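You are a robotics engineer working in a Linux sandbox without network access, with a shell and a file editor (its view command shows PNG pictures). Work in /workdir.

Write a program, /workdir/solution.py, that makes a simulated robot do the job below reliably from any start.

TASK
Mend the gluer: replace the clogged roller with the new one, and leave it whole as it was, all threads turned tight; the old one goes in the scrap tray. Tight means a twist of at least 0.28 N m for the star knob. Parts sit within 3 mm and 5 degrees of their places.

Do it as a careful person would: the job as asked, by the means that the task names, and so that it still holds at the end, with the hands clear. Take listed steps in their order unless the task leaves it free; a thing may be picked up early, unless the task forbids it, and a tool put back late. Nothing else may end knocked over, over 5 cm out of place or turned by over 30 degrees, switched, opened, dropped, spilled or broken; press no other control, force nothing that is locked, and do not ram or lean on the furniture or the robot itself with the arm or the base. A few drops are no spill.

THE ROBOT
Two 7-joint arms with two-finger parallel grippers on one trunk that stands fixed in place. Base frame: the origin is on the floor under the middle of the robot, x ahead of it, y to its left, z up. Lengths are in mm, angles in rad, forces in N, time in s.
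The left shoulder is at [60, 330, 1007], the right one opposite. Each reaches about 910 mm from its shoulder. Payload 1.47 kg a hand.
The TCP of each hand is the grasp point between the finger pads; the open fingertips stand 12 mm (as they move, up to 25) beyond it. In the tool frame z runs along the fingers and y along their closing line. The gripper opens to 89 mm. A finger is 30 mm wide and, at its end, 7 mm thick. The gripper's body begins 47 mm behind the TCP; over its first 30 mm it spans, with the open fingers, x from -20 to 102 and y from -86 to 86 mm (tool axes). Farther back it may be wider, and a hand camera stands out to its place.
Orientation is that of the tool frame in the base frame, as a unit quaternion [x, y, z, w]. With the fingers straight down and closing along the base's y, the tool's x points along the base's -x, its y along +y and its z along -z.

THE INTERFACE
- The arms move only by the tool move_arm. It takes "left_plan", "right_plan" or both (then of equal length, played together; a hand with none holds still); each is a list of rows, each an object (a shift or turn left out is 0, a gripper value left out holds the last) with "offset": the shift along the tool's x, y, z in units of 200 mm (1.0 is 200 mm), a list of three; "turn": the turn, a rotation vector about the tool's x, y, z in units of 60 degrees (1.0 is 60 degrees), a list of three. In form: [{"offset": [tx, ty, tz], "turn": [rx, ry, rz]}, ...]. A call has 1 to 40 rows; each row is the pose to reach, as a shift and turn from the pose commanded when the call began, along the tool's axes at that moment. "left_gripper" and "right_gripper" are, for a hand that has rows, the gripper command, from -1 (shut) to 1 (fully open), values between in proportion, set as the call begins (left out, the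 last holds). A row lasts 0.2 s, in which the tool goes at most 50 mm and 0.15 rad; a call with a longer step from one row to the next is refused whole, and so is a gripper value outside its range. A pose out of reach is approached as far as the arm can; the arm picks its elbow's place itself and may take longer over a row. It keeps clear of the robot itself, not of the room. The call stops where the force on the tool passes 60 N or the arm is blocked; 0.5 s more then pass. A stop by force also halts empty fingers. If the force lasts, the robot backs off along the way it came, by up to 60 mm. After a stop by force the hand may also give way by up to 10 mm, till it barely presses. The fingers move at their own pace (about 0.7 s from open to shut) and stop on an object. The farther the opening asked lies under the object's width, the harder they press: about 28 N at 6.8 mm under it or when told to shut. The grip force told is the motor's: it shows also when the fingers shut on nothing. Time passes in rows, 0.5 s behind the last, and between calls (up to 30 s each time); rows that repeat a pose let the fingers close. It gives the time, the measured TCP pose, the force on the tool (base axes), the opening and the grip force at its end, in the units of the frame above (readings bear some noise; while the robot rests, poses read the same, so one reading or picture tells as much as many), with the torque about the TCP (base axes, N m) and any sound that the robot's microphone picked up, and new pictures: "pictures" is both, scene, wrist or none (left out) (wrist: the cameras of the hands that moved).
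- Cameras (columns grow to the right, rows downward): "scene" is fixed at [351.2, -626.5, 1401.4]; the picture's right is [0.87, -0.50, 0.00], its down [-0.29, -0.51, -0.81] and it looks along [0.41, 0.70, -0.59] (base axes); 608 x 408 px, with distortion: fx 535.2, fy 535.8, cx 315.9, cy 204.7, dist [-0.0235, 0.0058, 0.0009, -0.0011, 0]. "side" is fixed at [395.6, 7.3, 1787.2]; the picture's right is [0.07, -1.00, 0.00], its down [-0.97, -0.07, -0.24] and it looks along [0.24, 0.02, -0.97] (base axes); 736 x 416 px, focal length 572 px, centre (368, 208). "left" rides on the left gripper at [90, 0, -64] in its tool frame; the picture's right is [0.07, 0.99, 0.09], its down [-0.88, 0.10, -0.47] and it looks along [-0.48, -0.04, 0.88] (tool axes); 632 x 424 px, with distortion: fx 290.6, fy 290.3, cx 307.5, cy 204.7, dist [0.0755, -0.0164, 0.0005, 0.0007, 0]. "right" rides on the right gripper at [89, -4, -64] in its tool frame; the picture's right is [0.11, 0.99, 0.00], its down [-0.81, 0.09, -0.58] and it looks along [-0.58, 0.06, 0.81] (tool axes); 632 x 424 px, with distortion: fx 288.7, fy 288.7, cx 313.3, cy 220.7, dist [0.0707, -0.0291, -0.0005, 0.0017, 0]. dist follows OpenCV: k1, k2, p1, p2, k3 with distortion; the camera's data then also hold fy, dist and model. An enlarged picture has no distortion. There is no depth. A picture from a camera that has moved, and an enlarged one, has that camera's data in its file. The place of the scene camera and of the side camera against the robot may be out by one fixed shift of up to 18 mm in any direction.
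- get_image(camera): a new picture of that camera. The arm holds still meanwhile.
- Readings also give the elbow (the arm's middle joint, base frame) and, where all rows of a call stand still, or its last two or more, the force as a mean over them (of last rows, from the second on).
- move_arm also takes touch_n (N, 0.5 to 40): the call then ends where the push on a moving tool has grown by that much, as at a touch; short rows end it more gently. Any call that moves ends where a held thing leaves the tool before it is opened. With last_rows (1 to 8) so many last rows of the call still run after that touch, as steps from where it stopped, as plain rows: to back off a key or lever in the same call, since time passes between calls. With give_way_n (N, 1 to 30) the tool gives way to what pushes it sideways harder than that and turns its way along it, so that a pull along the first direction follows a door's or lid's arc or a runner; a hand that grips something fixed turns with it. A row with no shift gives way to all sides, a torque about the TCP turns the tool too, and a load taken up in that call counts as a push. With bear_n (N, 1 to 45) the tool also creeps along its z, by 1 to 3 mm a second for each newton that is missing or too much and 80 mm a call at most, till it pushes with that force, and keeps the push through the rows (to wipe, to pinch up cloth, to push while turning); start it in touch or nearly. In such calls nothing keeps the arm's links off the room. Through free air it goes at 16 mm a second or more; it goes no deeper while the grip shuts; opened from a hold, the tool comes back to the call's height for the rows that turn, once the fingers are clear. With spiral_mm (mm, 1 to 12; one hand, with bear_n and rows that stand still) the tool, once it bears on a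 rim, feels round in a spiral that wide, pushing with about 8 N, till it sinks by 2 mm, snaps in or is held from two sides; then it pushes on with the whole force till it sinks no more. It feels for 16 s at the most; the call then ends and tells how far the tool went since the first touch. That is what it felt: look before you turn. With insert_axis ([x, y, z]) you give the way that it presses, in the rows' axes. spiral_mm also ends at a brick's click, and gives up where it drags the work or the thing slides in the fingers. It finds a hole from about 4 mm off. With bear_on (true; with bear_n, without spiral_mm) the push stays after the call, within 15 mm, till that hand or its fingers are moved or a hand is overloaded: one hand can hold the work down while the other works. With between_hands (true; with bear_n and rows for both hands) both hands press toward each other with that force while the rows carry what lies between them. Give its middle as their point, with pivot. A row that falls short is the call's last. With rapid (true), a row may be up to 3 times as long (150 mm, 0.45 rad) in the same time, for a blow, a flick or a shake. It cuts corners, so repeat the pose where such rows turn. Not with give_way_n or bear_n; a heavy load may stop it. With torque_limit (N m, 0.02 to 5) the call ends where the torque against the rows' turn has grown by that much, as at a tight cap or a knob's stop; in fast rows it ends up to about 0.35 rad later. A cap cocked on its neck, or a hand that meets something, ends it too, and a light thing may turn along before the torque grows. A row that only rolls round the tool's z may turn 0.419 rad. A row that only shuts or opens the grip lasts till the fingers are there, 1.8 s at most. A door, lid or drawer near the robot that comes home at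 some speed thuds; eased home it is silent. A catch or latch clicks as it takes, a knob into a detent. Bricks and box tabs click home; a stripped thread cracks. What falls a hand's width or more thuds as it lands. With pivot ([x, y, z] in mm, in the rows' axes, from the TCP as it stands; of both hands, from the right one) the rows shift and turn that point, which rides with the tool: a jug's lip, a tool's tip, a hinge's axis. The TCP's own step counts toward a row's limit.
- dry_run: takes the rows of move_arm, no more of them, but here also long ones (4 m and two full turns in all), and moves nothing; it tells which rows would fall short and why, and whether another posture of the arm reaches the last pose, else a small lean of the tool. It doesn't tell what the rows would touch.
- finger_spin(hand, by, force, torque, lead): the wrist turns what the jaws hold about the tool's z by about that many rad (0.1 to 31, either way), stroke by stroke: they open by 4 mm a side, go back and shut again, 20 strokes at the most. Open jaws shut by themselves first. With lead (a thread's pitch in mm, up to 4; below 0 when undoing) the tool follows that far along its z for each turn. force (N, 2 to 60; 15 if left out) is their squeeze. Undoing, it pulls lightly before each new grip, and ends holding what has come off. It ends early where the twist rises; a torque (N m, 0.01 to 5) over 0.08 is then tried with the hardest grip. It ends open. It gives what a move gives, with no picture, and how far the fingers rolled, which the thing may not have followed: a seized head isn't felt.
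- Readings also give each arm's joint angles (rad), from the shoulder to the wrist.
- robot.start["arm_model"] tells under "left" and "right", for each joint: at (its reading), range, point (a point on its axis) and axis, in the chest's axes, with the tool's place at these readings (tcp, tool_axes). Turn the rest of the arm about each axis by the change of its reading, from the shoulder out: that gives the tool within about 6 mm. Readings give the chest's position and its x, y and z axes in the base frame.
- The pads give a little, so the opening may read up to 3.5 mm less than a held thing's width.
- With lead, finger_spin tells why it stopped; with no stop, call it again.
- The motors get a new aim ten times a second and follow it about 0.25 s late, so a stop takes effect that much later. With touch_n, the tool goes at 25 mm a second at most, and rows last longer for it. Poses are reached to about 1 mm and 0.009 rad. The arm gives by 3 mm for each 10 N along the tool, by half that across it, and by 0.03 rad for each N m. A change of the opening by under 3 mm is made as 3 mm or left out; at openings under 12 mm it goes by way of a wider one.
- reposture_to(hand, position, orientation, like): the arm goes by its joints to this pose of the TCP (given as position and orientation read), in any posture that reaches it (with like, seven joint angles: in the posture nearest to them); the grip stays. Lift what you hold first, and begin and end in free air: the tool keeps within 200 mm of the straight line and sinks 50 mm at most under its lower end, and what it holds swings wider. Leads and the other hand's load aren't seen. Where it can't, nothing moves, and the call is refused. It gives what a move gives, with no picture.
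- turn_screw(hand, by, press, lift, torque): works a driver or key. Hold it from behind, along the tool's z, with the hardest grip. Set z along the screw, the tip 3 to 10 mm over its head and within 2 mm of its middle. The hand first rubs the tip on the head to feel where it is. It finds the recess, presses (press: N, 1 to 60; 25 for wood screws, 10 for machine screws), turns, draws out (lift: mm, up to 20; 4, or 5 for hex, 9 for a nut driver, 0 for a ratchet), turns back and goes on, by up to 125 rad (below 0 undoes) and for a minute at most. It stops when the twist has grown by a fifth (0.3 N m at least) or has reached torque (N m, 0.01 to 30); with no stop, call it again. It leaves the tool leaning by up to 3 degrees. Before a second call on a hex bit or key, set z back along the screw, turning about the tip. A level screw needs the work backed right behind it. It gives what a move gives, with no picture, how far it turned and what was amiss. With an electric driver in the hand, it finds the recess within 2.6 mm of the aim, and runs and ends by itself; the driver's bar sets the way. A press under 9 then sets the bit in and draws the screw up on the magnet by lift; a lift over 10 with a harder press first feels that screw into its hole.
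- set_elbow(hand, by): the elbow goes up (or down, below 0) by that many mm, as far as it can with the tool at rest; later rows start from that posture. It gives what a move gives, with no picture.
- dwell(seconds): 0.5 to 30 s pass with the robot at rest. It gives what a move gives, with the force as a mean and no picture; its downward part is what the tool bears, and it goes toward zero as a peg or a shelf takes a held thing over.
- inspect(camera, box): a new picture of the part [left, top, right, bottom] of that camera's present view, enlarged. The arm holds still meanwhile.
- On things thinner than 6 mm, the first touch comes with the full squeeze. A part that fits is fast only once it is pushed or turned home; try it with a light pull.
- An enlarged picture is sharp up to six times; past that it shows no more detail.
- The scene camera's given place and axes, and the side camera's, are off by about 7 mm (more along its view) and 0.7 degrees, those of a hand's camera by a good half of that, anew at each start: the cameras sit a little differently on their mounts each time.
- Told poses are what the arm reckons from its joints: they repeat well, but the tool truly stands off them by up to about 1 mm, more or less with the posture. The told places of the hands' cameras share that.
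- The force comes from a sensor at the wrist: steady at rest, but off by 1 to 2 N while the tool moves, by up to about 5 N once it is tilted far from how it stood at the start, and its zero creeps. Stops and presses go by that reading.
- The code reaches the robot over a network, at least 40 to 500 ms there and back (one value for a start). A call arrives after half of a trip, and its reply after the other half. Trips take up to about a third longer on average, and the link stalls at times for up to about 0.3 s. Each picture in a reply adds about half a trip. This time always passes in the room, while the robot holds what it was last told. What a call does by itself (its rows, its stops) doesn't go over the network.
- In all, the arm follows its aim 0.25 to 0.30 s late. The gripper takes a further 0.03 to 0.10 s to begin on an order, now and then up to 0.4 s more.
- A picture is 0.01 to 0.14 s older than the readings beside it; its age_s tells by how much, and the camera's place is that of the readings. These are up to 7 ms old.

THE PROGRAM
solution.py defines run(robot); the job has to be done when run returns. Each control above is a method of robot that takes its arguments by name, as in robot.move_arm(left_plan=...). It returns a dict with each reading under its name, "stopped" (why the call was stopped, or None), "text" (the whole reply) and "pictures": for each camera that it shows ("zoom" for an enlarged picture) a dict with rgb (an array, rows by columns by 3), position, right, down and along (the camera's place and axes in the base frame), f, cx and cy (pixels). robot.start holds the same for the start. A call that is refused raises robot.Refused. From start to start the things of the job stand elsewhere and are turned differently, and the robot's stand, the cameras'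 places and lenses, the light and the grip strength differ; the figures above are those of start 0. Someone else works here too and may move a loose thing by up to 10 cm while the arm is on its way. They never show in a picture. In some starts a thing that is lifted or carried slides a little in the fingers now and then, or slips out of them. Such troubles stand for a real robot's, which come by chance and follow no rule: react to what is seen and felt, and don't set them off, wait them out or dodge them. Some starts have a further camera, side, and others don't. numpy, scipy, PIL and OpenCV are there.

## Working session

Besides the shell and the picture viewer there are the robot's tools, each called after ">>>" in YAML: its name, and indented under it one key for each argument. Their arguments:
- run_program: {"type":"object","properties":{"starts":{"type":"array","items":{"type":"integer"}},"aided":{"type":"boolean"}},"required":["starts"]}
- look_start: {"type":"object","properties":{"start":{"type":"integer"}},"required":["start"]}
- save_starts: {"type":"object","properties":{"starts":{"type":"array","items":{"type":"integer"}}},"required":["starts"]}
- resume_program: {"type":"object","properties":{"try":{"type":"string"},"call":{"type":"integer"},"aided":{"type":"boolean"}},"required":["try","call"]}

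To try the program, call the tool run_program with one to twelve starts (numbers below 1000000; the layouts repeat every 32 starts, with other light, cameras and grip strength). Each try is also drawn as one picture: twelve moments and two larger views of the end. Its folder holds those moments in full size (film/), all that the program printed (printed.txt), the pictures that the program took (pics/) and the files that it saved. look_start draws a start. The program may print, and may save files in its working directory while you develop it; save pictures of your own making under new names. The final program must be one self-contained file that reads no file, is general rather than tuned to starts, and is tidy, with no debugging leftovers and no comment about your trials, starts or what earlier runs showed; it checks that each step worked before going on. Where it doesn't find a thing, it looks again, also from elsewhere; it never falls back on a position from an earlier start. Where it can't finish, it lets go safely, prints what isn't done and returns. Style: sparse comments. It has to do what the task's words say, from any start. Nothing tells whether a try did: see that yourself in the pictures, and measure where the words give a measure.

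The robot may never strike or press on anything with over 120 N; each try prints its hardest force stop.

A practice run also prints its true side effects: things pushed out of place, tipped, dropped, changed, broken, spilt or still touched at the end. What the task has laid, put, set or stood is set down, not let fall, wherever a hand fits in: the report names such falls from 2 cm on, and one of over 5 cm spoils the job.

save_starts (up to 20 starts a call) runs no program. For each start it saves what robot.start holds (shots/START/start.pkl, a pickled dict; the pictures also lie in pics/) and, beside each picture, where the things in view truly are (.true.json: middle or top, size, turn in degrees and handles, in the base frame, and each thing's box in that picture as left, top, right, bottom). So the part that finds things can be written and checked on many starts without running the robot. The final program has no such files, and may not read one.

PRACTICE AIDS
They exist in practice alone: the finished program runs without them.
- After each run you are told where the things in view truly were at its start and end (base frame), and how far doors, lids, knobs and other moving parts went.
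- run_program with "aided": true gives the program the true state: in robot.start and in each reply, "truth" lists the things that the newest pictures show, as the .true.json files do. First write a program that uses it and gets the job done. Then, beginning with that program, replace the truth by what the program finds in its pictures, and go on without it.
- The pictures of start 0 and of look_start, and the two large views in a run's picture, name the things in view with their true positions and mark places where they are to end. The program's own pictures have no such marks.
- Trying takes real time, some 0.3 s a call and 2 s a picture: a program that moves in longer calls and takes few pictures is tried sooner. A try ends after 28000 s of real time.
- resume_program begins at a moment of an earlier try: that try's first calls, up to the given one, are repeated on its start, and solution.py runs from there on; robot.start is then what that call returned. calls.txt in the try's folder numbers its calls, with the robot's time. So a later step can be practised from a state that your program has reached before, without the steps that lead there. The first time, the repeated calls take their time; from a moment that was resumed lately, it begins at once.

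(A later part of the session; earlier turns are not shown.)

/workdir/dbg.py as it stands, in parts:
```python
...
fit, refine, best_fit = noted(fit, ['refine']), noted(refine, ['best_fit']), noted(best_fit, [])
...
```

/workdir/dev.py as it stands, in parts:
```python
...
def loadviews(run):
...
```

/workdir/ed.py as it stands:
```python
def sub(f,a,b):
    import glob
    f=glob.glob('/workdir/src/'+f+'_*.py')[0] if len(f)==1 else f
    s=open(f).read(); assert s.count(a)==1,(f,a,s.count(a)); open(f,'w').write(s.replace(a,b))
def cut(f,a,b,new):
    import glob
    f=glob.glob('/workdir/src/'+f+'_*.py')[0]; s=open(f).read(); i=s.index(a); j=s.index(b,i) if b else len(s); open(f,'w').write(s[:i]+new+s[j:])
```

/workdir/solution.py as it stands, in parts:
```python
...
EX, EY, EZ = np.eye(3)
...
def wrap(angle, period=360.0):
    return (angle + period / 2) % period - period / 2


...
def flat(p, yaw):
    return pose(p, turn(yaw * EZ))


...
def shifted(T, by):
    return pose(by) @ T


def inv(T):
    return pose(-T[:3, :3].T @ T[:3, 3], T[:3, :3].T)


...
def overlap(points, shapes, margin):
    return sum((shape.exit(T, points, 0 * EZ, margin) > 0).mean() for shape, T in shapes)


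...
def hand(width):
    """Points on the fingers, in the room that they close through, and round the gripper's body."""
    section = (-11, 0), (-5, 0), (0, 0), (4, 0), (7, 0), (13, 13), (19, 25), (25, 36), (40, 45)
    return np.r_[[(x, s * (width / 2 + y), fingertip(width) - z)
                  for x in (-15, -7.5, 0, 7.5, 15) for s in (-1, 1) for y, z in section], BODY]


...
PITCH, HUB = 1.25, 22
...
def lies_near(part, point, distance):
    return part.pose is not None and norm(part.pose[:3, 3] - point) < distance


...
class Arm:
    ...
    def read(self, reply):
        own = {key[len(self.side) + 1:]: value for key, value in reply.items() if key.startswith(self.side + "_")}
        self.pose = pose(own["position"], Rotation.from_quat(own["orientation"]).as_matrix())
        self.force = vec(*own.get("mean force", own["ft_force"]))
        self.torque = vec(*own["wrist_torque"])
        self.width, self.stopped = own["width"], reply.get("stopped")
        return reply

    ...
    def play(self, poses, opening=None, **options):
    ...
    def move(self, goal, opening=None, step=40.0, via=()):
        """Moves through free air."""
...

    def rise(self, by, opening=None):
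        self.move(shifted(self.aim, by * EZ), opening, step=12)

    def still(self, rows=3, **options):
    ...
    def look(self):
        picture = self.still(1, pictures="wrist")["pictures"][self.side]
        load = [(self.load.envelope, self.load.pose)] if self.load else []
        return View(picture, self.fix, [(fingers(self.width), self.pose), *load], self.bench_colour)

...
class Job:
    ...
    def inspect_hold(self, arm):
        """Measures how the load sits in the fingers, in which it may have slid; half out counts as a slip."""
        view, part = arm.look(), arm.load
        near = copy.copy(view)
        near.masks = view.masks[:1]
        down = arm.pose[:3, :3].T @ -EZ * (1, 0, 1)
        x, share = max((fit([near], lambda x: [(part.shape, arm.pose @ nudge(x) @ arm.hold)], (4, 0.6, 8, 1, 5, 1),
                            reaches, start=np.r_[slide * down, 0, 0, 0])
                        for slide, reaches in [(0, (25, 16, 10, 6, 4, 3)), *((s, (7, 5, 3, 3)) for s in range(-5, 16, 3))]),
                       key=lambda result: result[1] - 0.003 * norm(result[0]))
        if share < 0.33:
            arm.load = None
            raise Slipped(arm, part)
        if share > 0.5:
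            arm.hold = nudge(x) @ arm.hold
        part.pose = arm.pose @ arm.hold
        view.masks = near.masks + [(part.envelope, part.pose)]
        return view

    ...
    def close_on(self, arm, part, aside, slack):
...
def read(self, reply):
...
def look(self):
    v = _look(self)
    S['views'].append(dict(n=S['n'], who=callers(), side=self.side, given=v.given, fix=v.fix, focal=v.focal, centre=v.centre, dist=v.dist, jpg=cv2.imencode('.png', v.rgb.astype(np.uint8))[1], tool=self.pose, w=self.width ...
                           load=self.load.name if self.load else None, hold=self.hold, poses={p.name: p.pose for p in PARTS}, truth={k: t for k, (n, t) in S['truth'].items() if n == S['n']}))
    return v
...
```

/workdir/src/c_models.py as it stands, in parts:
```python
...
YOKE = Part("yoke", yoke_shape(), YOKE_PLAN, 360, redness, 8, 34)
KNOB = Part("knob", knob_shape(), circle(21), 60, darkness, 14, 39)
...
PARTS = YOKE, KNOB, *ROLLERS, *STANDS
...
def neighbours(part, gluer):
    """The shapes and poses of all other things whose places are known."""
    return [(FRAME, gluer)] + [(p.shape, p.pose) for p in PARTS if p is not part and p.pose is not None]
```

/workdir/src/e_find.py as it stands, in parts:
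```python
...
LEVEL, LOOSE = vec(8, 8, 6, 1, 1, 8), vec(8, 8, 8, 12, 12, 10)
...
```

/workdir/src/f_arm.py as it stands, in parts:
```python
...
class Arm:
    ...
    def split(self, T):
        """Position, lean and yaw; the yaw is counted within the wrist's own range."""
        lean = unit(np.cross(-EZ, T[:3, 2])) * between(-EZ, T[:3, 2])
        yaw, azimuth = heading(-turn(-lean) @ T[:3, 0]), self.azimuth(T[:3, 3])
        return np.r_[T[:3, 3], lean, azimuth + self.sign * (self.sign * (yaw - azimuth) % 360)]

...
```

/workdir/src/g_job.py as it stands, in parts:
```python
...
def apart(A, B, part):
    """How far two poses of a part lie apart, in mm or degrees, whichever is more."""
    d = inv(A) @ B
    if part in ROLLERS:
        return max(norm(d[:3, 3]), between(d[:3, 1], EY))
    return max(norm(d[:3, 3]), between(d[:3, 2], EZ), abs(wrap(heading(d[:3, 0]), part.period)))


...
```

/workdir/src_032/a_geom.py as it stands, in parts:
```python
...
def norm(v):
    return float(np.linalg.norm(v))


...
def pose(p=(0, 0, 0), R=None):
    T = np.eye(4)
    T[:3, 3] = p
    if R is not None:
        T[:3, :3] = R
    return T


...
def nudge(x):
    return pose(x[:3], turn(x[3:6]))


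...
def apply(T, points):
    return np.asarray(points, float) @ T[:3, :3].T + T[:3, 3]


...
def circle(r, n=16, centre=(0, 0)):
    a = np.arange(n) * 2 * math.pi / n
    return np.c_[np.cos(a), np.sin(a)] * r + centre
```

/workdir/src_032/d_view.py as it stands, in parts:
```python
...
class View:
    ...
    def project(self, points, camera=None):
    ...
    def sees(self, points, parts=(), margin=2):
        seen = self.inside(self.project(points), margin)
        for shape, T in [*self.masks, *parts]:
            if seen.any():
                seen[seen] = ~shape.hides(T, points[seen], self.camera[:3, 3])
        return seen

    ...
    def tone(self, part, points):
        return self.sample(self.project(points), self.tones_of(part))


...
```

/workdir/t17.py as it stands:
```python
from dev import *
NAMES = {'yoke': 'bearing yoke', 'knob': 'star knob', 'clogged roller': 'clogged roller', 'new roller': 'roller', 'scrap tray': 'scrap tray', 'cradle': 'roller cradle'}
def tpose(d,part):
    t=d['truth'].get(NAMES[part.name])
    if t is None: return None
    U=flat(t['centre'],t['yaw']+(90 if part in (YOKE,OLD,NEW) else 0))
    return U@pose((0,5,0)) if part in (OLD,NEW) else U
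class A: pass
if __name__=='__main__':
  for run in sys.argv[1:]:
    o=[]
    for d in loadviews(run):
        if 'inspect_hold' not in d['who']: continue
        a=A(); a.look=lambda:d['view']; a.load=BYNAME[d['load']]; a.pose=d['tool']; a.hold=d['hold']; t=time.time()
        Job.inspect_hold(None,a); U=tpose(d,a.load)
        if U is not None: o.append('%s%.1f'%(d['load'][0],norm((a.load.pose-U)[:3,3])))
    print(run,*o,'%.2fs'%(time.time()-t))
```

```bash
cd /workdir && grep -E "^(34[4-9]|35[0-9]|39[1-9]|40[0-9]|41[01]|45[0-9]) |>> (grasp|spot)" runs/039_start98/log.txt | sed -E 's/ q [-0-9. ]+ w/ w/' | cut -c1-190 | head -70
```

```text
      >> grasp knob (array([ 0.,  0., 17.]), 'rel 0 lean 0 aside 0 clash 0 strain 0') cpu 0.1
      >> spot knob False at [743.9 205.2 754.6] yaw 89.9 tilt 0.4 ERR [ 46.9 -37.8  -0.4] 19.9 (tilt 180 age 0) [0.0] cpu 0.0
      >> grasp knob (array([  1.6,  -5.9, -31.2]), 'rel 145 lean 36 aside 0 clash 0 strain 114') cpu 0.2
344 1049.5 l travel<pick<fetch                    [ 49.7 176.1  84.6] r194 l23 s587 w 88.8 f [ 1.8 -0.3  0.3] tq 0.07 0.26 -0.10
345 1052.8 l travel<pick<fetch                    [ 50.2 178.8  84.8] r272 l36 s590 w 88.8 f [ 1.8 -0.8  0.2] tq 0.12 0.23 -0.15
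346 1053.9 l travel<pick<fetch                    [ 49.2 178.9  18.3] r272 l36 s582 w 54.8 f [ 2.2 -0.7  0.7] tq 0.13 0.27 -0.18
347 1054.8 l look<pick<fetch                      [ 48.7 178.9  17.8] r272 l36 s581 w 54.8 f [ 2.1 -0.7  0.4] tq 0.14 0.27 -0.19
      >> spot knob True at [696.7 241.6 753.3] yaw 9.3 tilt 178.8 ERR [-0.3 -1.4 -1.7] -0.7 (tilt 180 age 0) [0.81] cpu 0.1
348 1056.0 l travel<pick<fetch                    [ 48.7 176.6  -0.6] r272 l36 s582 w 54.8 f [ 1.9 -0.7  0.1] tq 0.09 0.24 -0.16
349 1059.9 l lower<pick<fetch                     [ 48.4 176.6 -38.2] r272 l36 s581 w 54.8 f [ 2.  -0.7  0.3] tq 0.12 0.24 -0.16
350 1060.8 l look<pick<fetch                      [ 48.4 176.7 -38. ] r272 l36 s581 w 54.8 f [ 2.  -0.7  0.3] tq 0.11 0.26 -0.17
351 1062.4 l pick<fetch<knob_on                   [ 49.3 176.9   6.3] r272 l36 s583 w 54.8 f [ 2.3 -0.6  0.2] tq 0.09 0.29 -0.20
      >> grasp knob (array([  7.4,  -2.8, -31.2]), 'rel 145 lean 36 aside 5 clash 0 strain 115') cpu 0.3
352 1064.2 l travel<pick<fetch                    [ 55.3 174.   16.3] r257 l37 s628 w 54.8 f [ 1.8 -0.7  0.5] tq 0.12 0.21 -0.17
353 1065.0 l look<pick<fetch                      [ 55.3 174.   16.2] r257 l37 s628 w 54.8 f [ 1.8 -0.6  0.4] tq 0.13 0.21 -0.17
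      >> spot knob True at [695.8 242.  753.5] yaw 9.6 tilt 178.8 ERR [-1.2 -1.  -1.5] -0.4 (tilt 180 age 0) [0.87] cpu 0.0
354 1066.2 l travel<pick<fetch                    [ 54.  174.8  -0.3] r257 l36 s623 w 54.8 f [ 2.  -0.9  0.2] tq 0.12 0.27 -0.18
355 1070.1 l lower<pick<fetch                     [ 53.7 174.8 -38.7] r257 l36 s622 w 54.8 f [ 1.9 -1.   0.6] tq 0.14 0.25 -0.17
356 1071.0 l look<pick<fetch                      [ 53.8 174.9 -38.5] r257 l36 s622 w 54.5 f [ 1.8 -1.2  0.4] tq 0.12 0.24 -0.16
357 1072.6 l pick<fetch<knob_on                   [ 53.8 174.9   6.5] r257 l36 s625 w 54.8 f [ 1.9 -0.9 -0.1] tq 0.11 0.24 -0.19
358 1073.9 l travel<ring<search                   [ 54.  174.3  85. ] r257 l36 s634 w 54.8 f [ 1.8 -0.9  0.4] tq 0.13 0.23 -0.17
359 1077.2 l travel<ring<search                   [ 47.1 171.  138. ] r310 l0 s601 w 88.8 f [ 1.3 -0.3  0.4] tq 0.04 0.21 0.00
      >> grasp knob (array([ -3.8,  -3.5, -31.2]), 'rel 145 lean 35 aside -5 clash 2 strain 113') cpu 0.3
391 1255.9 l travel<pick<fetch                    [ 43.3 175.5  85.5] r257 l35 s617 w 88.8 f [ 1.8 -1.3 -0.3] tq 0.13 0.24 -0.18
392 1257.0 l travel<pick<fetch                    [ 42.8 176.   18.1] r257 l35 s611 w 54.8 f [ 2.  -0.8  0. ] tq 0.08 0.26 -0.19
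393 1257.9 l look<pick<fetch                      [ 42.9 175.6  18.4] r257 l35 s611 w 54.8 f [ 1.9 -0.9 -0.1] tq 0.11 0.23 -0.16
      >> spot knob True at [696.1 242.3 753.7] yaw 9.4 tilt 179.5 ERR [-0.9 -0.7 -1.3] -0.6 (tilt 180 age 0) [0.85] cpu 0.0
394 1258.9 l travel<pick<fetch                    [ 42.4 174.    0.7] r257 l35 s609 w 54.8 f [ 1.9 -1.1  0.3] tq 0.14 0.21 -0.16
395 1262.8 l lower<pick<fetch                     [ 42.7 174.  -37.7] r257 l35 s608 w 54.8 f [ 1.8 -1.2  0.2] tq 0.16 0.22 -0.17
396 1263.7 l look<pick<fetch                      [ 42.6 174.1 -37.7] r257 l35 s608 w 54.8 f [ 1.9 -1.1  0.1] tq 0.14 0.22 -0.16
397 1265.3 l pick<fetch<knob_on                   [ 41.7 174.8   6.2] r257 l35 s608 w 54.8 f [ 1.8 -0.9 -0.3] tq 0.10 0.24 -0.17
      >> grasp knob (array([ -2.5,  -9.8, -31.6]), 'rel 150 lean 30 aside -5 clash 1 strain 106') cpu 0.4
398 1267.2 l travel<pick<fetch                    [ 43.  180.8  17. ] r271 l31 s572 w 54.8 f [ 1.8 -1.  -0.1] tq 0.14 0.24 -0.13
399 1268.1 l look<pick<fetch                      [ 43.4 180.9  17.9] r271 l31 s573 w 54.8 f [ 1.9 -0.8 -0.1] tq 0.11 0.25 -0.14
      >> spot knob True at [696.5 241.7 753.4] yaw 10.0 tilt 179.4 ERR [-0.5 -1.3 -1.6] -0.0 (tilt 180 age 0) [0.82] cpu 0.0
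400 1269.1 l travel<pick<fetch                    [ 43.9 179.9   0.9] r272 l31 s571 w 54.8 f [ 2.1 -0.9  0.1] tq 0.12 0.27 -0.16
401 1273.0 l lower<pick<fetch                     [ 43.9 180.1 -38.4] r272 l31 s571 w 54.5 f [ 1.8 -1.  -0.2] tq 0.11 0.24 -0.14
402 1273.8 l look<pick<fetch                      [ 43.9 180.2 -38.1] r272 l31 s570 w 54.8 f [ 1.8 -1.  -0.1] tq 0.12 0.25 -0.15
403 1275.5 l pick<fetch<knob_on                   [ 43.6 180.3   7.2] r272 l31 s571 w 54.8 f [ 2.  -0.8 -0.1] tq 0.09 0.25 -0.16
      >> grasp knob (array([ -0.6,   1. , -31.6]), 'rel 150 lean 31 aside 0 clash 0 strain 107') cpu 0.4
404 1277.0 l travel<drag<pick                     [ 43.1 180.2  85. ] r272 l31 s582 w 54.5 f [ 1.9 -0.9 -0.6] tq 0.10 0.26 -0.14
405 1281.3 l travel<drag<pick                     [ 48.2 170.1  85. ] r180 l0 s586 w 54.8 f [ 1.4 -0.6  0.2] tq 0.08 0.22 0.00
406 1283.4 l travel<drag<pick                     [ 48.1 170.9   5.6] r180 l0 s570 w 0.0 f [ 1.3 -0.7  0.1] tq 0.10 0.19 0.00
407 1289.3 l lower<drag<pick                      [ 48.1 170.  -29.3] r180 l0 s567 w 0.0 f [ 1.6 -0.8  0.7] tq 0.12 0.23 0.00 stopped in row 26 (left): touch was asked; the commanded pose no
408 1293.9 l drag<pick<fetch                      [ 16.2 162.6 -29. ] r181 l0 s536 w 0.0 f [ 2.3 -0.3  6.3] tq 0.12 0.25 -0.01
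409 1296.1 l rise<drag<pick                       [ 13.3 162.7   9.8] r181 l0 s538 w 0.0 f [ 1.5 -0.9  0.2] tq 0.13 0.22 0.00
410 1297.4 l travel<ring<search                   [ 14.1 162.7  86.3] r181 l0 s555 w 0.0 f [ 1.6 -1.   0.4] tq 0.14 0.24 0.00
411 1302.0 l travel<ring<search                   [ 48.4 170.2 137.7] r310 l0 s602 w 88.8 f [ 1.5 -0.7  0.1] tq 0.11 0.22 0.00
450 1493.8 l look<ring<identify                   [-66.3  70.9  84.7] r50 l0 s507 w 88.8 f [ 1.6 -0.8  0.1] tq 0.10 0.26 0.01
      >> grasp knob (array([  7.4,  -2.8, -31.2]), 'rel 145 lean 36 aside 5 clash 0 strain 114') cpu 0.3
451 1506.3 l travel<pick<fetch                    [ -9.6 135.3  85.3] r185 l23 s551 w 88.8 f [ 2.3 -1.2  0.4] tq 0.20 0.31 -0.14
452 1509.6 l travel<pick<fetch                    [ 21.  169.4  84.7] r258 l36 s594 w 88.8 f [ 2.2 -1.3  0. ] tq 0.16 0.28 -0.20
453 1510.7 l travel<pick<fetch                    [ 20.9 169.9  18. ] r258 l36 s583 w 54.8 f [ 2.5 -1.5  0.2] tq 0.18 0.29 -0.23
454 1511.5 l look<pick<fetch                      [ 20.8 170.   18.1] r258 l36 s583 w 54.8 f [ 2.3 -1.3  0. ] tq 0.16 0.28 -0.21
      >> spot knob True at [664.2 233.2 753.7] yaw 9.7 tilt 179.0 ERR [-0.8 -0.8 -1.3] -0.3 (tilt 180 age 0) [0.84] cpu 0.0
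455 1512.5 l travel<pick<fetch                    [ 21.1 168.5   1.1] r258 l36 s586 w 54.8 f [ 2.4 -1.3  0.3] tq 0.18 0.29 -0.21
456 1516.4 l lower<pick<fetch                     [ 21.  167.7 -38.9] r258 l36 s585 w 54.8 f [ 2.2 -1.2  0.1] tq 0.16 0.27 -0.20
457 1517.3 l look<pick<fetch                      [ 21.1 167.8 -38.4] r258 l36 s585 w 54.8 f [ 2.3 -1.2  0.1] tq 0.15 0.29 -0.21
458 1518.9 l pick<fetch<knob_on                   [ 20.6 167.9   7. ] r258 l36 s585 w 54.8 f [ 2.1 -1.3  0.1] tq 0.18 0.25 -0.20
459 1520.1 l travel<ring<search                   [ 20.5 167.8  84.7] r258 l36 s595 w 54.8 f [ 2.3 -1.4  0.2] tq 0.19 0.29 -0.22
      >> grasp knob (array([ -9.6,   5.6, -31.2]), 'rel 145 lean 35 aside 0 clash 0 strain 111') cpu 0.2
      >> spot knob True at [666.1 235.2 754.6] yaw 10.5 tilt 179.4 ERR [ 1.1  1.2 -0.4] 0.5 (tilt 180 age 0) [0.81] cpu 0.0
      >> grasp knob (array([-12.6,  -7.3,  12.3]), 'rel 70 lean 20 aside 0 clash 0 strain 33') cpu 0.1
      >> spot knob True at [647.9 551.8 758.9] yaw -117.2 tilt 89.9 ERR [-1.1  0.8 -2.1] 0.8 (tilt 90 age 0) [0.86] cpu 0.0
      >> grasp knob (array([ 0.,  0., 17.]), 'rel 0 lean 1 aside 0 clash 0 strain 0') cpu 0.1
      >> spot knob True at [642.1 551.4 753.6] yaw -4.7 tilt 1.0 ERR [ 0.1  0.4 -1.4] 0.3 (tilt 0 age 0) [0.78] cpu 0.8
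```

```bash
cd /workdir && cat > t36.py <<'EOF'
from t17 import *
run=sys.argv[1]; ims=[]
for d in loadviews(run):
    if d['n'] not in map(int,sys.argv[2].split(',')): continue
    for p in PARTS: p.pose=d['poses'].get(p.name)
    v=d['view']; o=neighbours(KNOB,d['G'])
    T,m=refine([v],KNOB,KNOB.pose,o)
    x,share=fit([v],lambda x:[(KNOB.shape,KNOB.pose@nudge(x))],LEVEL,(7,6,5,4,3,2.5),o)
    body=apply(T,KNOB.body[::len(KNOB.body)//60]); s=v.sees(body,o)
    print(d['n'],round(m,2),round(share,2),apart(KNOB.pose,T,KNOB),s.mean(),v.tone(KNOB,body)[s].mean())
    im=v.rgb.astype(np.uint8).copy()
    for u in v.project(apply(T,KNOB.shape.edges[:,:3])): cv2.circle(im,(int(u[0]),int(u[1])),0,(255,255,0),-1)
    ims.append(im)
cv2.imwrite('v/a.png',np.hstack(ims[:2])[...,::-1])
EOF
OMP_NUM_THREADS=1 python3 t36.py 039_start98 350,356,396,402,457
```

```text
350 0.0 0.0 0.0 0.0 nan
356 0.3 0.4 6.194813066495463 0.12121212121212122 0.9454606
396 0.0 0.0 0.0 0.030303030303030304 0.19844615
402 0.0 0.0 0.0 0.0 nan
457 0.0 0.0 3.552713678800501e-15 0.0 nan/workdir/t36.py:10: RuntimeWarning: Mean of empty slice.
  print(d['n'],round(m,2),round(share,2),apart(KNOB.pose,T,KNOB),s.mean(),v.tone(KNOB,body)[s].mean())
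numpy/_core/_methods.py:144: RuntimeWarning: invalid value encountered in divide
  ret = ret.dtype.type(ret / rcount)
```

View /workdir/v/a.png

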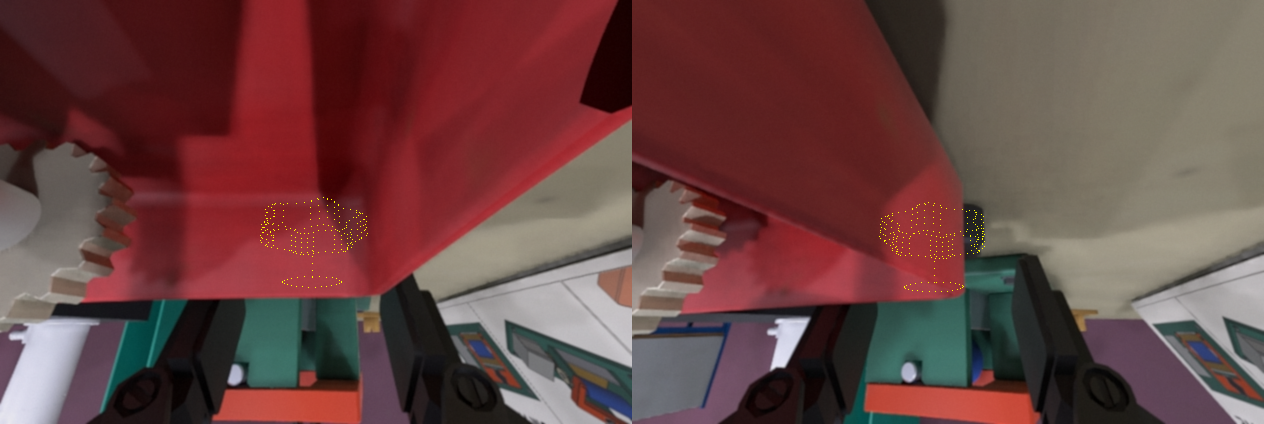

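```bash
cd /workdir && cat > t37.py <<'EOF'
from t17 import *
for run in sys.argv[1:]:
    o=[]
    for d in loadviews(run):
        if not d['who'].startswith('pick'): continue
        for p in PARTS: p.pose=d['poses'].get(p.name)
        part=min(PARTS[:4],key=lambda p:norm((p.pose-d['tool'])[:2,3]-(p is YOKE)*-(p.pose[:2,0]*42)))
        if d['tool'][2,3]-part.pose[2,3]>45: continue
        o.append('%s%.2f'%(part.name[0],d['view'].sees(apply(part.pose,part.body),neighbours(part,d['G'])).mean()))
    print(run,*o)
EOF
OMP_NUM_THREADS=1 python3 t37.py $(ls runs | grep ^038 | head -8)
```

```text
038_start100 k1.00 k1.00 k1.00 k1.00 y0.76 y0.76 c0.86 c0.93 n0.94 y0.79 y0.79 k1.00
038_start101 y0.66 y0.66 y0.66 c0.82 c0.81 n0.84 y0.74 y0.74 k1.00 k1.00
038_start102 k1.00 k1.00 k1.00 y0.76 y0.90 c0.97 c0.90 c0.87 n1.00 n1.00 y0.81 k1.00 k1.00 k1.00
038_start118 y0.72 y0.74 c0.97 n0.63 n0.92 y0.82 y0.81 k1.00 k1.00 k1.00 k1.00
038_start125 y0.75 y0.79 c0.97 c0.96 n0.70 y0.82 y0.82 k1.00
038_start153 k1.00 k1.00 k1.00 k1.00 y0.75 y0.78 c0.87 n0.99 n0.98 y0.78 k1.00
038_start91 k1.00 y0.78 c0.88 c0.90 n0.95 n1.00 y0.82 y0.74 k1.00 k1.00 k1.00 k1.00 k1.00
038_start94 y0.75 c0.96 n0.93 n0.93 y0.78 y0.78 k1.00
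```

```bash
cd /workdir && cat src/a_geom.py src/b_shape.py src/d_view.py
```

```text
"""Replace the gluer's clogged roller: knob off, yoke off, swap rollers, yoke on, knob tight."""
import copy
import math

import cv2
import numpy as np
from scipy.spatial.transform import Rotation

# Lengths are in mm and angles in degrees. Poses are 4 x 4 matrices.
EX, EY, EZ = np.eye(3)


class Trouble(Exception):
    pass


class Slipped(Trouble):
    def __init__(self, arm, part):
        super().__init__(f"the {part.name} slipped out of the fingers")
        self.arm = arm


def vec(*values):
    return np.array(values, float)


def norm(v):
    return float(np.linalg.norm(v))


def unit(v):
    v = np.asarray(v, float)
    return v / np.maximum(np.linalg.norm(v, axis=-1, keepdims=True), 1e-9)


def wrap(angle, period=360.0):
    return (angle + period / 2) % period - period / 2


def turn(rotvec):
    return Rotation.from_rotvec(np.asarray(rotvec, float), degrees=True).as_matrix()


def rotvec(R):
    return Rotation.from_matrix(R).as_rotvec(degrees=True)


def pose(p=(0, 0, 0), R=None):
    T = np.eye(4)
    T[:3, 3] = p
    if R is not None:
        T[:3, :3] = R
    return T


def flat(p, yaw):
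    return pose(p, turn(yaw * EZ))


def nudge(x):
    return pose(x[:3], turn(x[3:6]))


def tilt(axis, angle):
    return pose(R=turn(angle * axis))


def shifted(T, by):
    return pose(by) @ T


def inv(T):
    return pose(-T[:3, :3].T @ T[:3, 3], T[:3, :3].T)


def apply(T, points):
    return np.asarray(points, float) @ T[:3, :3].T + T[:3, 3]


def heading(v):
    return math.degrees(math.atan2(v[1], v[0]))


def ray(yaw):
    return vec(math.cos(math.radians(yaw)), math.sin(math.radians(yaw)), 0)


def between(a, b):
    return math.degrees(math.acos(np.clip(unit(a) @ unit(b), -1, 1)))


def rectangle(x0, x1, y0, y1):
    return [(x0, y0), (x1, y0), (x1, y1), (x0, y1)]


def circle(r, n=16, centre=(0, 0)):
    a = np.arange(n) * 2 * math.pi / n
    return np.c_[np.cos(a), np.sin(a)] * r + centre


# ---------------------------------------------------------------- shapes

RED, GREEN, BLUE, ANY, DARK = range(5)
ALONG_Y = pose(R=turn(-90 * EX))


class Shape:
    """Convex solids, which hide things, and samples of rounded edges, which are fitted."""

    def __init__(self):
        self.solids = []
        self.edges = np.zeros((0, 14))

    def solid(self, polygon, z0, z1, frame=None):
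        a = np.asarray(polygon, float)
        side = unit(np.roll(a, -1, 0) - a)
        n = np.r_[np.c_[side[:, 1], -side[:, 0], 0 * side[:, 0]], [EZ, -EZ]]
        d = np.r_[(n[:-2, :2] * a).sum(1), z1, -z0]
        if frame is not None:
            n = n @ frame[:3, :3].T
            d = d + n @ frame[:3, 3]
        self.solids.append((n, d))
        return self

    def edge(self, a, b, n1, n2, radius, colour, frame, margin=0.0, gap=2.5):
        length = norm(b - a) - 2 * margin
        if length <= 0:
            return
        frame = np.eye(4) if frame is None else frame
        t = unit(b - a)
        count = max(1, round(length / gap))
        s = margin + (np.arange(count) + 0.5) * length / count
        core = apply(frame, a + s[:, None] * t - radius * (n1 + n2) / (1 + n1 @ n2))
        rest = np.r_[(np.array([t, n1, n2]) @ frame[:3, :3].T).ravel(), radius, colour]
        self.edges = np.r_[self.edges, np.c_[core, np.tile(rest, (count, 1))]]

    def outline(self, polygon, z0, z1, colour, fillet=0.0, corner=0.0, frame=None, faces=(-1, 1), uprights=True):
        a = np.c_[np.asarray(polygon, float), np.zeros(len(polygon))]
        b = np.roll(a, -1, 0)
        out = np.cross(unit(b - a), EZ)
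        for i in range(len(a)):
            for s in faces:
                z = EZ * (z1 if s > 0 else z0)
                self.edge(a[i] + z, b[i] + z, out[i], s * EZ, fillet, colour, frame, corner)
            if uprights and np.cross(out[i - 1], out[i])[2] > 0:
                self.edge(a[i] + z0 * EZ, a[i] + z1 * EZ, out[i - 1], out[i], corner, colour, frame, fillet + 0.5)
        return self

    def block(self, x0, x1, y0, y1, z0, z1, colour=None, **options):
        polygon = rectangle(x0, x1, y0, y1)
        if colour is not None:
            self.outline(polygon, z0, z1, colour, **options)
        return self.solid(polygon, z0, z1)

    def rod(self, r, z0, z1, colour=None, frame=None, fillet=0.0, faces=(-1, 1)):
        if colour is not None:
            self.outline(circle(r, max(16, int(2.5 * r))), z0, z1, colour, fillet, 0, frame, faces, False)
            self.outline(rectangle(-r, r, -r, r), z0, z1, colour, fillet, r, frame, ())
        return self.solid(circle(r), z0, z1, frame)

    def grown(self, by):
        shape = Shape()
        shape.solids = [(n, limit + by) for n, limit in self.solids]
        return shape

    def filling(self, gap=6):
        steps = np.arange(-17, 18) * gap
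        points = np.stack(np.meshgrid(steps, steps, steps), -1).reshape(-1, 3)
        return points[np.any([(points @ n.T <= limit).all(1) for n, limit in self.solids], axis=0)]

    def exit(self, T, points, way, margin):
        """The share of the way from each point after which the shape, grown by the margin, is left for good."""
        p, d = apply(inv(T), points), way @ T[:3, :3]
        last, ends = np.zeros(p.shape[:-1]), np.r_[p, p + d].reshape(-1, 3)
        low, high = ends.min(0, initial=1e9), ends.max(0, initial=-1e9)
        for n, limit in self.solids:
            if (np.minimum(n * low, n * high).sum(1) > limit + margin).any():
                continue
            room, rate = limit + margin - p @ n.T, d @ n.T
            t = room / np.where(abs(rate) < 1e-9, 1e-9, rate)
            enter = np.where(rate < -1e-9, t, 0).max(-1)
            leave = np.where(rate >= -1e-9, t, 1).min(-1)
            last = np.maximum(last, leave * (leave > enter))
        return last

    def hides(self, T, points, eye):
        return self.exit(T, points, eye - points, -0.6) > 0


def overlap(points, shapes, margin):
    return sum((shape.exit(T, points, 0 * EZ, margin) > 0).mean() for shape, T in shapes)


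def fingertip(width):
    """How far the fingertips stand beyond the TCP at this opening."""
    return math.sqrt(55 ** 2 - (width / 2 - 8.9) ** 2) - 30


def fingers(width):
    tip, shape = fingertip(width), Shape()
    for s in (-1, 1):
        for half, thick, z1 in ((17.5, 10, tip + 3), (17.5, 16, tip - 10), (19, 45, tip - 34)):
            y = sorted((s * (width / 2 - 2), s * (width / 2 + thick)))
            shape.block(-half, half, *y, -60, z1)
    return shape


BODY = np.array([(x, y, -43) for x in (-23, 23) for y in (-80, -55, -28, 0, 28, 55, 80)]
                + [(x, y, -43) for x in (50, 78, 106) for y in (-27, 0, 27)]
                + [(x, y, z) for x, y in circle(48, 8) for z in (-85, -130, -190)])


def hand(width):
    """Points on the fingers, in the room that they close through, and round the gripper's body."""
    section = (-11, 0), (-5, 0), (0, 0), (4, 0), (7, 0), (13, 13), (19, 25), (25, 36), (40, 45)
    return np.r_[[(x, s * (width / 2 + y), fingertip(width) - z)
                  for x in (-15, -7.5, 0, 7.5, 15) for s in (-1, 1) for y, z in section], BODY]
# ---------------------------------------------------------------- pictures and model fitting

def chroma(rgb):
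    return np.log(rgb[..., [0, 2]] / rgb[..., 1:2])


class View:
    """A picture with its camera.

    `fix` corrects the camera's given place, `masks` hide parts of the picture, `ground` is the bench's chroma.
    """

    def __init__(self, picture, fix=None, masks=(), ground=None):
        self.rgb = np.asarray(picture["rgb"], np.float32)
        self.given = pose(picture["position"], np.c_[picture["right"], picture["down"], picture["along"]])
        self.fix = np.eye(4) if fix is None else fix
        self.focal = vec(picture["f"], picture.get("fy", picture["f"]))
        self.centre = vec(picture["cx"], picture["cy"])
        self.dist = np.asarray(picture.get("dist", np.zeros(5)), float)
        self.masks, self.ground, self.tones = list(masks), ground, {}
        self.size = vec(*self.rgb.shape[1::-1])

    @property
    def camera(self):
        return self.given @ self.fix

    def project(self, points, camera=None):
        c = apply(inv(self.camera if camera is None else camera), points)
        z = np.maximum(c[..., 2], 1e-3)
        x, y = c[..., 0] / z, c[..., 1] / z
        k1, k2, p1, p2, k3 = self.dist
        r = np.minimum(x * x + y * y, 2.5)
        g = 1 + r * (k1 + r * (k2 + r * k3))
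        xy = np.stack([x * g + 2 * p1 * x * y + p2 * (r + 2 * x * x), y * g + p1 * (r + 2 * y * y) + 2 * p2 * x * y], -1)
        return xy * self.focal + self.centre

    def scale(self, points):
        """Pixels per mm at these points."""
        return self.focal[0] / np.linalg.norm(points - self.camera[:3, 3], axis=-1)

    def inside(self, uv, margin=0):
        return ((uv >= margin) & (uv <= self.size - 1 - margin)).all(-1)

    def sees(self, points, parts=(), margin=2):
        seen = self.inside(self.project(points), margin)
        for shape, T in [*self.masks, *parts]:
            if seen.any():
                seen[seen] = ~shape.hides(T, points[seen], self.camera[:3, 3])
        return seen

    def sample(self, uv, image=None):
        image = self.rgb if image is None else image
        grid = np.clip(uv, -9, 9999).astype(np.float32).reshape(len(uv), -1, 2)
        out = cv2.remap(image, grid, None, cv2.INTER_LINEAR, borderMode=cv2.BORDER_REPLICATE)
        return out.reshape(uv.shape[:-1] + image.shape[2:])

    def tones_of(self, part):
        """How far each pixel has the part's colour, from 0 to 1."""
        if part not in self.tones:
            rgb = cv2.GaussianBlur(self.rgb, (0, 0), 1) + 4
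            light = np.median(rgb[rgb[..., 1] >= np.median(rgb[..., 1])], axis=0)
            if self.ground is not None:
                light[[0, 2]] = light[1] * np.exp(self.ground)
            self.tones[part] = np.clip(part.tone(*np.moveaxis(rgb / light, -1, 0)), 0, 1).astype(np.float32)
        return self.tones[part]

    def tone(self, part, points):
        return self.sample(self.project(points), self.tones_of(part))


def contour(view, shape, T, parts):
    """The visible silhouette of a shape: points in its own frame, pixels, outward normals, colours."""
    core, along, n1, n2 = (shape.edges[:, i:i + 3] for i in (0, 3, 6, 9))
    sight = core - apply(inv(T), view.camera[:3, 3])
    out = unit(np.cross(along, sight))
    out *= np.sign((out * (n1 + n2)).sum(1))[:, None]
    points = core + out * shape.edges[:, 12:13]
    keep = (sight * n1).sum(1) * (sight * n2).sum(1) < 0
    keep[keep] = view.sees(apply(T, points[keep] + 0.3 * out[keep]), parts, 4)
    points, along, out = points[keep], along[keep], out[keep]
    uv = view.project(apply(T, points))
    normal = unit(view.project(apply(T, points + 0.1 * along)) - uv)[:, ::-1] * (1, -1)
    normal *= np.sign((normal * (view.project(apply(T, points + 0.1 * out)) - uv)).sum(1))[:, None]
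    colours = shape.edges[keep, 13].astype(int)
    for other, U in parts:
        if other is TRAY.shape and shape is YOKE.shape:
            colours[other.hides(U, apply(T, points + sight[keep]), view.camera[:3, 3])] = ANY
    return points, uv, normal, colours


CONTRAST = np.array([[1, -1, 0], [-1, 1, 0], [-1, 0, 1], [0, 0, 0], [0, 0, 0]], float)


def find_edges(view, uv, normal, colours, reach):
    """Along each normal, the offset of the best edge within reach, and its strength."""
    steps = np.arange(-reach - 2, reach + 2.1, 0.5)
    across = normal[:, ::-1] * (1, -1)
    line = uv[:, None] + steps[None, :, None] * normal[:, None]
    profile = sum(view.sample(line + k * across[:, None]) for k in (-1.2, 0, 1.2)) / 3
    drop = profile[:, :-4] + profile[:, 1:-3] - profile[:, 3:-1] - profile[:, 4:]
    strength = np.where((colours >= ANY)[:, None], np.linalg.norm(drop, axis=2) * 0.5,
                        (drop * CONTRAST[colours][:, None]).sum(2)) / 2
    if DARK in colours:
        strength *= np.clip(2 * view.sample(line[:, :-4] - normal[:, None], view.tones_of(KNOB)), 0, 1)
    steps = steps[2:-2]
    left, mid, right = strength[:, :-2], strength[:, 1:-1], strength[:, 2:]
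    merit = np.where((mid >= left) & (mid > right) & (mid > 0), np.sqrt(abs(mid)), 0)
    merit = merit * np.exp(-0.5 * (steps[1:-1] / reach) ** 2)
    i, k = np.arange(len(uv)), merit.argmax(1)
    a, b, c = left[i, k], mid[i, k], right[i, k]
    offset = steps[1:-1][k] + 0.25 * (a - c) / np.minimum(a - 2 * b + c, -1e-6)
    found = merit[i, k] > 0
    return np.where(found, offset, 0), np.where(found, b, 0)


def fit(views, place, spread, reaches=(14, 9, 6, 4, 3, 2.5, 2.5), others=(), calibrate=False, start=None):
    """Fits the parts `place(x)` to the edges in the views; `spread` is how far each x is expected from 0.

    Returns x and the share of the silhouette that was found. With `calibrate` the camera's fix is fitted too.
    """
    n = len(spread)
    spread = np.r_[spread, 0.3, [5, 5, 5, 0.6, 0.6, 0.6] if calibrate else []]
    x = np.zeros(len(spread))
    if start is not None:
        x[:n] = start
    fix, share = views[0].fix, 0.0

    def errors(x):
        poses = [T for _, T in place(x[:n])]
        lens = fix @ nudge(x[n + 1:]) if calibrate else None
        return np.concatenate([
            ((v.project(apply(poses[i], p), v.given @ lens if calibrate else None) - goal) * normal).sum(1) + x[n]
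            for v, i, p, goal, normal, _ in matches])

    for reach in reaches:
        parts, matches = place(x[:n]), []
        for view in views:
            for i, (shape, T) in enumerate(parts):
                points, uv, normal, colours = contour(view, shape, T, [*parts, *others])
                if len(points):
                    offset, strength = find_edges(view, uv, normal, colours, reach)
                    matches.append((view, i, points, uv + offset[:, None] * normal, normal, strength))
        if sum(len(m[2]) for m in matches) < 12:
            return x[:n], 0.0
        strength = np.concatenate([m[5] for m in matches])
        slack = np.concatenate([np.maximum(1, 0.5 * v.scale(apply(parts[i][1], p))) for v, i, p, *_ in matches])
        trust = np.clip((strength - 3) / 12, 0, 1)
        e = errors(x) / slack
        J = np.array([(errors(x + 0.01 * d) / slack - e) / 0.01 for d in np.eye(len(x))]).T
        step = np.zeros(len(x))
        for scale in (0.6, 0.4, 0.25, 0.2, 0.2):
            scale *= reach
            w = trust / (1 + ((e + J @ step) / scale) ** 2) ** 2 / (scale + 0.5) ** 2
            step = -np.linalg.solve(J.T @ (J * w[:, None]) + np.diag(spread ** -2.0), J.T @ (w * e) + x / spread ** 2)
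        x = x + step
        share = np.sum((abs(e + J @ step) < 1.0) & (strength > 6)) / max(len(e), 30)
        if calibrate:
            for view in views:
                view.fix = fix @ nudge(x[n + 1:])
    return x[:n], share
```

```bash
cd /workdir && cat > p.py <<'EOF'
from ed import sub, cut
sub('g', """                seen, merit = refine([arm.look()], part, part.pose, neighbours(part, arm.gluer))
                slack = min(1.8 + 0.3 * len(failed), 3.5)
                if merit > 0.4 and apart(part.pose, seen, part) < 8 and self.close_on(arm, part, aside, slack):
""", """                slack = min(1.8 + 0.3 * len(failed), 3.5)
                if not self.has_moved(arm, part) and self.close_on(arm, part, aside, slack):
""")
sub('g', """    def follow(self, arm, part, point, views):
""", """    def has_moved(self, arm, part):
        \"\"\"Whether the place of a part is in sight and the part is no longer there.\"\"\"
        view, others = arm.look(), neighbours(part, arm.gluer)
        if view.sees(apply(part.pose, part.body), others).mean() < 0.3:
            return False
        seen, merit = refine([view], part, part.pose, others)
        return merit <= 0.4 or apart(part.pose, seen, part) >= 8

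    def follow(self, arm, part, point, views):
""")
EOF
python3 p.py; awk 'length>120{print FILENAME":"FNR": "$0}' src/*.py; ./build.sh final; python3 -m pyflakes solution.py 2>&1 | head; python3 - <<'EOF'
import ast,re,collections
s=open('/workdir/solution.py').read(); t=ast.parse(s)
words=collections.Counter(re.findall(r'\w+',re.sub(r'""".*?"""|#.*?\n','',s,flags=re.S)))
for n in ast.walk(t):
    if isinstance(n,(ast.FunctionDef,ast.ClassDef)) and words[n.name]<2: print('unused',n.name)
    if isinstance(n,ast.Name) and isinstance(n.ctx,ast.Store) and words[n.id]<2: print('unused var',n.id)
    if isinstance(n,ast.Attribute) and isinstance(n.ctx,ast.Store) and words[n.attr]<2: print('unused attr',n.attr)
    if isinstance(n,ast.FunctionDef):
        names=[m.id for m in ast.walk(n) if isinstance(m,ast.Name) and isinstance(m.ctx,ast.Load)]
        for a in n.args.args:
            if a.arg not in names: print('unused arg',n.name,a.arg)
        for m in ast.walk(n):
            if isinstance(m,ast.Name) and isinstance(m.ctx,ast.Store) and m.id not in names and m.id!='_': print('unused local',n.name,m.id)
EOF
cat build.sh; cat inj.py
```

```text
src/d_view.py:34:         xy = np.stack([x * g + 2 * p1 * x * y + p2 * (r + 2 * x * x), y * g + p1 * (r + 2 * y * y) + 2 * p2 * x * y], -1)
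src/e_find.py:45:         if all(norm((point - p) * (1, 1, 0.5)) > 0.3 * size + 8 or abs(wrap(yaw - y, part.period)) > 25 for p, y in best):
src/g_job.py:110:         return (sum(overlap(body + shift, others, 0) for shift in shifts) + max(0, -70 - apply(inv(arm.gluer), end)[0]) / 50
src/g_job.py:331:                     if other is not part and lies_near(other, T[:3, 3], 150) and not lies_near(other, arm.gluer[:3, 3], 30):
src/g_job.py:344:                         for slide, reaches in [(0, (25, 16, 10, 6, 4, 3)), *((s, (7, 5, 3, 3)) for s in range(-5, 16, 3))]),
src/g_job.py:418:         """Takes a part upright and in a grasp that suits the goals, if need be by way of the bench or the other hand."""
src/g_job.py:565:         arm.play([flat(centre + a / 360 * PITCH * EZ, a) @ pose(-centre) @ arm.aim for a in [*angles, by, by]], **options)
1676 lines
python3.13: No module named pyflakes
unused arg calibrate self
unused arg spot self
unused arg has_moved self
unused arg follow self
unused arg inspect_hold self
unused arg close_on self
unused arg grasp_of self
unused arg give_back self
#!/bin/bash
# build.sh [final]
cd /workdir
python3 - "$1" <<'P'
import glob,sys
s='\n\n'.join(open(f).read().strip('\n')+'\n' for f in sorted(glob.glob('src/*.py')))
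if sys.argv[1]!='final': s+=open('dbg.py').read()
open('solution.py','w').write(s); compile(s,'solution.py','exec'); print(len(s.split('\n')),'lines')
P

# ================= fault injection (development only): lets go of the load at a random row of a carry
import random
INJ = dict(rows=None, chance=0.5, left=99)
_play = Arm.play
def play(self, poses, opening=None, **options):
    if not self.load: INJ['rows'] = None
    elif 'carry' in callers() and 'withdraw' not in callers():
        if INJ['rows'] is None:
            key = (self.load.name, S.get('step'))
            INJ['rows'] = random.choice([0, 1, 2, 3, 4, 5, 6, 7, 8, 10, 12, 14]) if random.random() < INJ['chance'] and key not in INJ and self.load.name in INJ.get('only', NAMES) else 1e9
            INJ[key] = 1
        if INJ['rows'] < len(poses):
            k = INJ['rows']; INJ['rows'] = None; part = self.load
            if k: _play(self, poses[:k], opening, **options)
            self.load = None
            log('      >> INJECT drop', part.name, rel(self, part.pose))
            _play(self, (poses[k:k + 3] + [poses[-1]])[:3], self.width + 8)
            self.load = part
            _play(self, [self.aim] * 4, 0)
            return _play(self, poses[k + 3:] or [poses[-1]])
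        INJ['rows'] -= len(poses)
    return _play(self, poses, opening, **options)
Arm.play = play
```

```bash
cd /workdir && cat > p.py <<'EOF'
from ed import sub, cut
sub('d', """        xy = np.stack([x * g + 2 * p1 * x * y + p2 * (r + 2 * x * x), y * g + p1 * (r + 2 * y * y) + 2 * p2 * x * y], -1)
        return xy * self.focal + self.centre
""", """        u = x * g + 2 * p1 * x * y + p2 * (r + 2 * x * x)
        v = y * g + 2 * p2 * x * y + p1 * (r + 2 * y * y)
        return np.stack([u, v], -1) * self.focal + self.centre
""")
sub('e', """        if all(norm((point - p) * (1, 1, 0.5)) > 0.3 * size + 8 or abs(wrap(yaw - y, part.period)) > 25 for p, y in best):
""", """        if all(norm((point - p) * (1, 1, 0.5)) > 0.3 * size + 8 or abs(wrap(yaw - y, part.period)) > 25
               for p, y in best):
""")
sub('g', """        return (sum(overlap(body + shift, others, 0) for shift in shifts) + max(0, -70 - apply(inv(arm.gluer), end)[0]) / 50
                + max(0, norm((end - arm.shoulder)[:2]) - 680) / 200)
""", """        brink, far = max(0, -70 - apply(inv(arm.gluer), end)[0]), max(0, norm((end - arm.shoulder)[:2]) - 680)
        return sum(overlap(body + shift, others, 0) for shift in shifts) + brink / 50 + far / 200
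""")
sub('g', """                    if other is not part and lies_near(other, T[:3, 3], 150) and not lies_near(other, arm.gluer[:3, 3], 30):
""", """                    loose = other is not part and not lies_near(other, arm.gluer[:3, 3], 30)
                    if loose and lies_near(other, T[:3, 3], 150):
""")
sub('g', """        x, share = max((fit([near], lambda x: [(part.shape, arm.pose @ nudge(x) @ arm.hold)], (4, 0.6, 8, 1, 5, 1),
                            reaches, start=np.r_[slide * down, 0, 0, 0])
                        for slide, reaches in [(0, (25, 16, 10, 6, 4, 3)), *((s, (7, 5, 3, 3)) for s in range(-5, 16, 3))]),
""", """        slides = [(0, (25, 16, 10, 6, 4, 3))] + [(slide, (7, 5, 3, 3)) for slide in range(-5, 16, 3)]
        x, share = max((fit([near], lambda x: [(part.shape, arm.pose @ nudge(x) @ arm.hold)], (4, 0.6, 8, 1, 5, 1),
                            reaches, start=np.r_[slide * down, 0, 0, 0]) for slide, reaches in slides),
""")
sub('g', '"""Takes a part upright and in a grasp that suits the goals, if need be by way of the bench or the other hand."""',
         '"""Takes a part upright in a grasp that suits the goals, if need be by way of the bench or the other hand."""')
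sub('g', """        arm.play([flat(centre + a / 360 * PITCH * EZ, a) @ pose(-centre) @ arm.aim for a in [*angles, by, by]], **options)
""", """        helix = [flat(centre + a / 360 * PITCH * EZ, a) @ pose(-centre) @ arm.aim for a in [*angles, by, by]]
        arm.play(helix, **options)
""")
sub('f', """    def rise(self, by, opening=None):
        self.move(shifted(self.aim, by * EZ), opening, step=12)
""", """    def rise(self, by):
        self.move(shifted(self.aim, by * EZ), step=12)
""")
sub('a', """def circle(r, n=16, centre=(0, 0)):
    a = np.arange(n) * 2 * math.pi / n
    return np.c_[np.cos(a), np.sin(a)] * r + centre
""", """def circle(r, n=16):
    a = np.arange(n) * 2 * math.pi / n
    return np.c_[np.cos(a), np.sin(a)] * r
""")
EOF
grep -n "rise(" src/*.py | grep ","; grep -n "circle(" src/*.py | cut -c1-160; python3 p.py;  awk 'length>120{print FILENAME":"FNR": "$0}' src/*.py; ./build.sh final; grep -n "open(\|truth\|pickle\|imwrite" solution.py
```

```text
src/f_arm.py:154:    def rise(self, by, opening=None):
src/g_job.py:518:            arm.rise(tool[2, 3] + clear - arm.pose[2, 3])
src/a_geom.py:96:def circle(r, n=16, centre=(0, 0)):
src/b_shape.py:57:            self.outline(circle(r, max(16, int(2.5 * r))), z0, z1, colour, fillet, 0, frame, faces, False)
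src/b_shape.py:59:        return self.solid(circle(r), z0, z1, frame)
src/b_shape.py:110:                + [(x, y, z) for x, y in circle(48, 8) for z in (-85, -130, -190)])
src/c_models.py:18:    star = circle(1, 48) * (19.65 + 2.3 * np.cos(np.arange(48) * math.pi / 4))[:, None]
src/c_models.py:89:KNOB = Part("knob", knob_shape(), circle(21), 60, darkness, 14, 39)
1680 lines
959:def is_open(arm, part, tool):
1038:            if arm.reaches(T @ grasp) and is_open(arm, part, shifted(T @ grasp, 4 * EZ)):
1157:            if between(vantage[:3, 2], -EZ) < 50 and is_open(arm, part, vantage):
```

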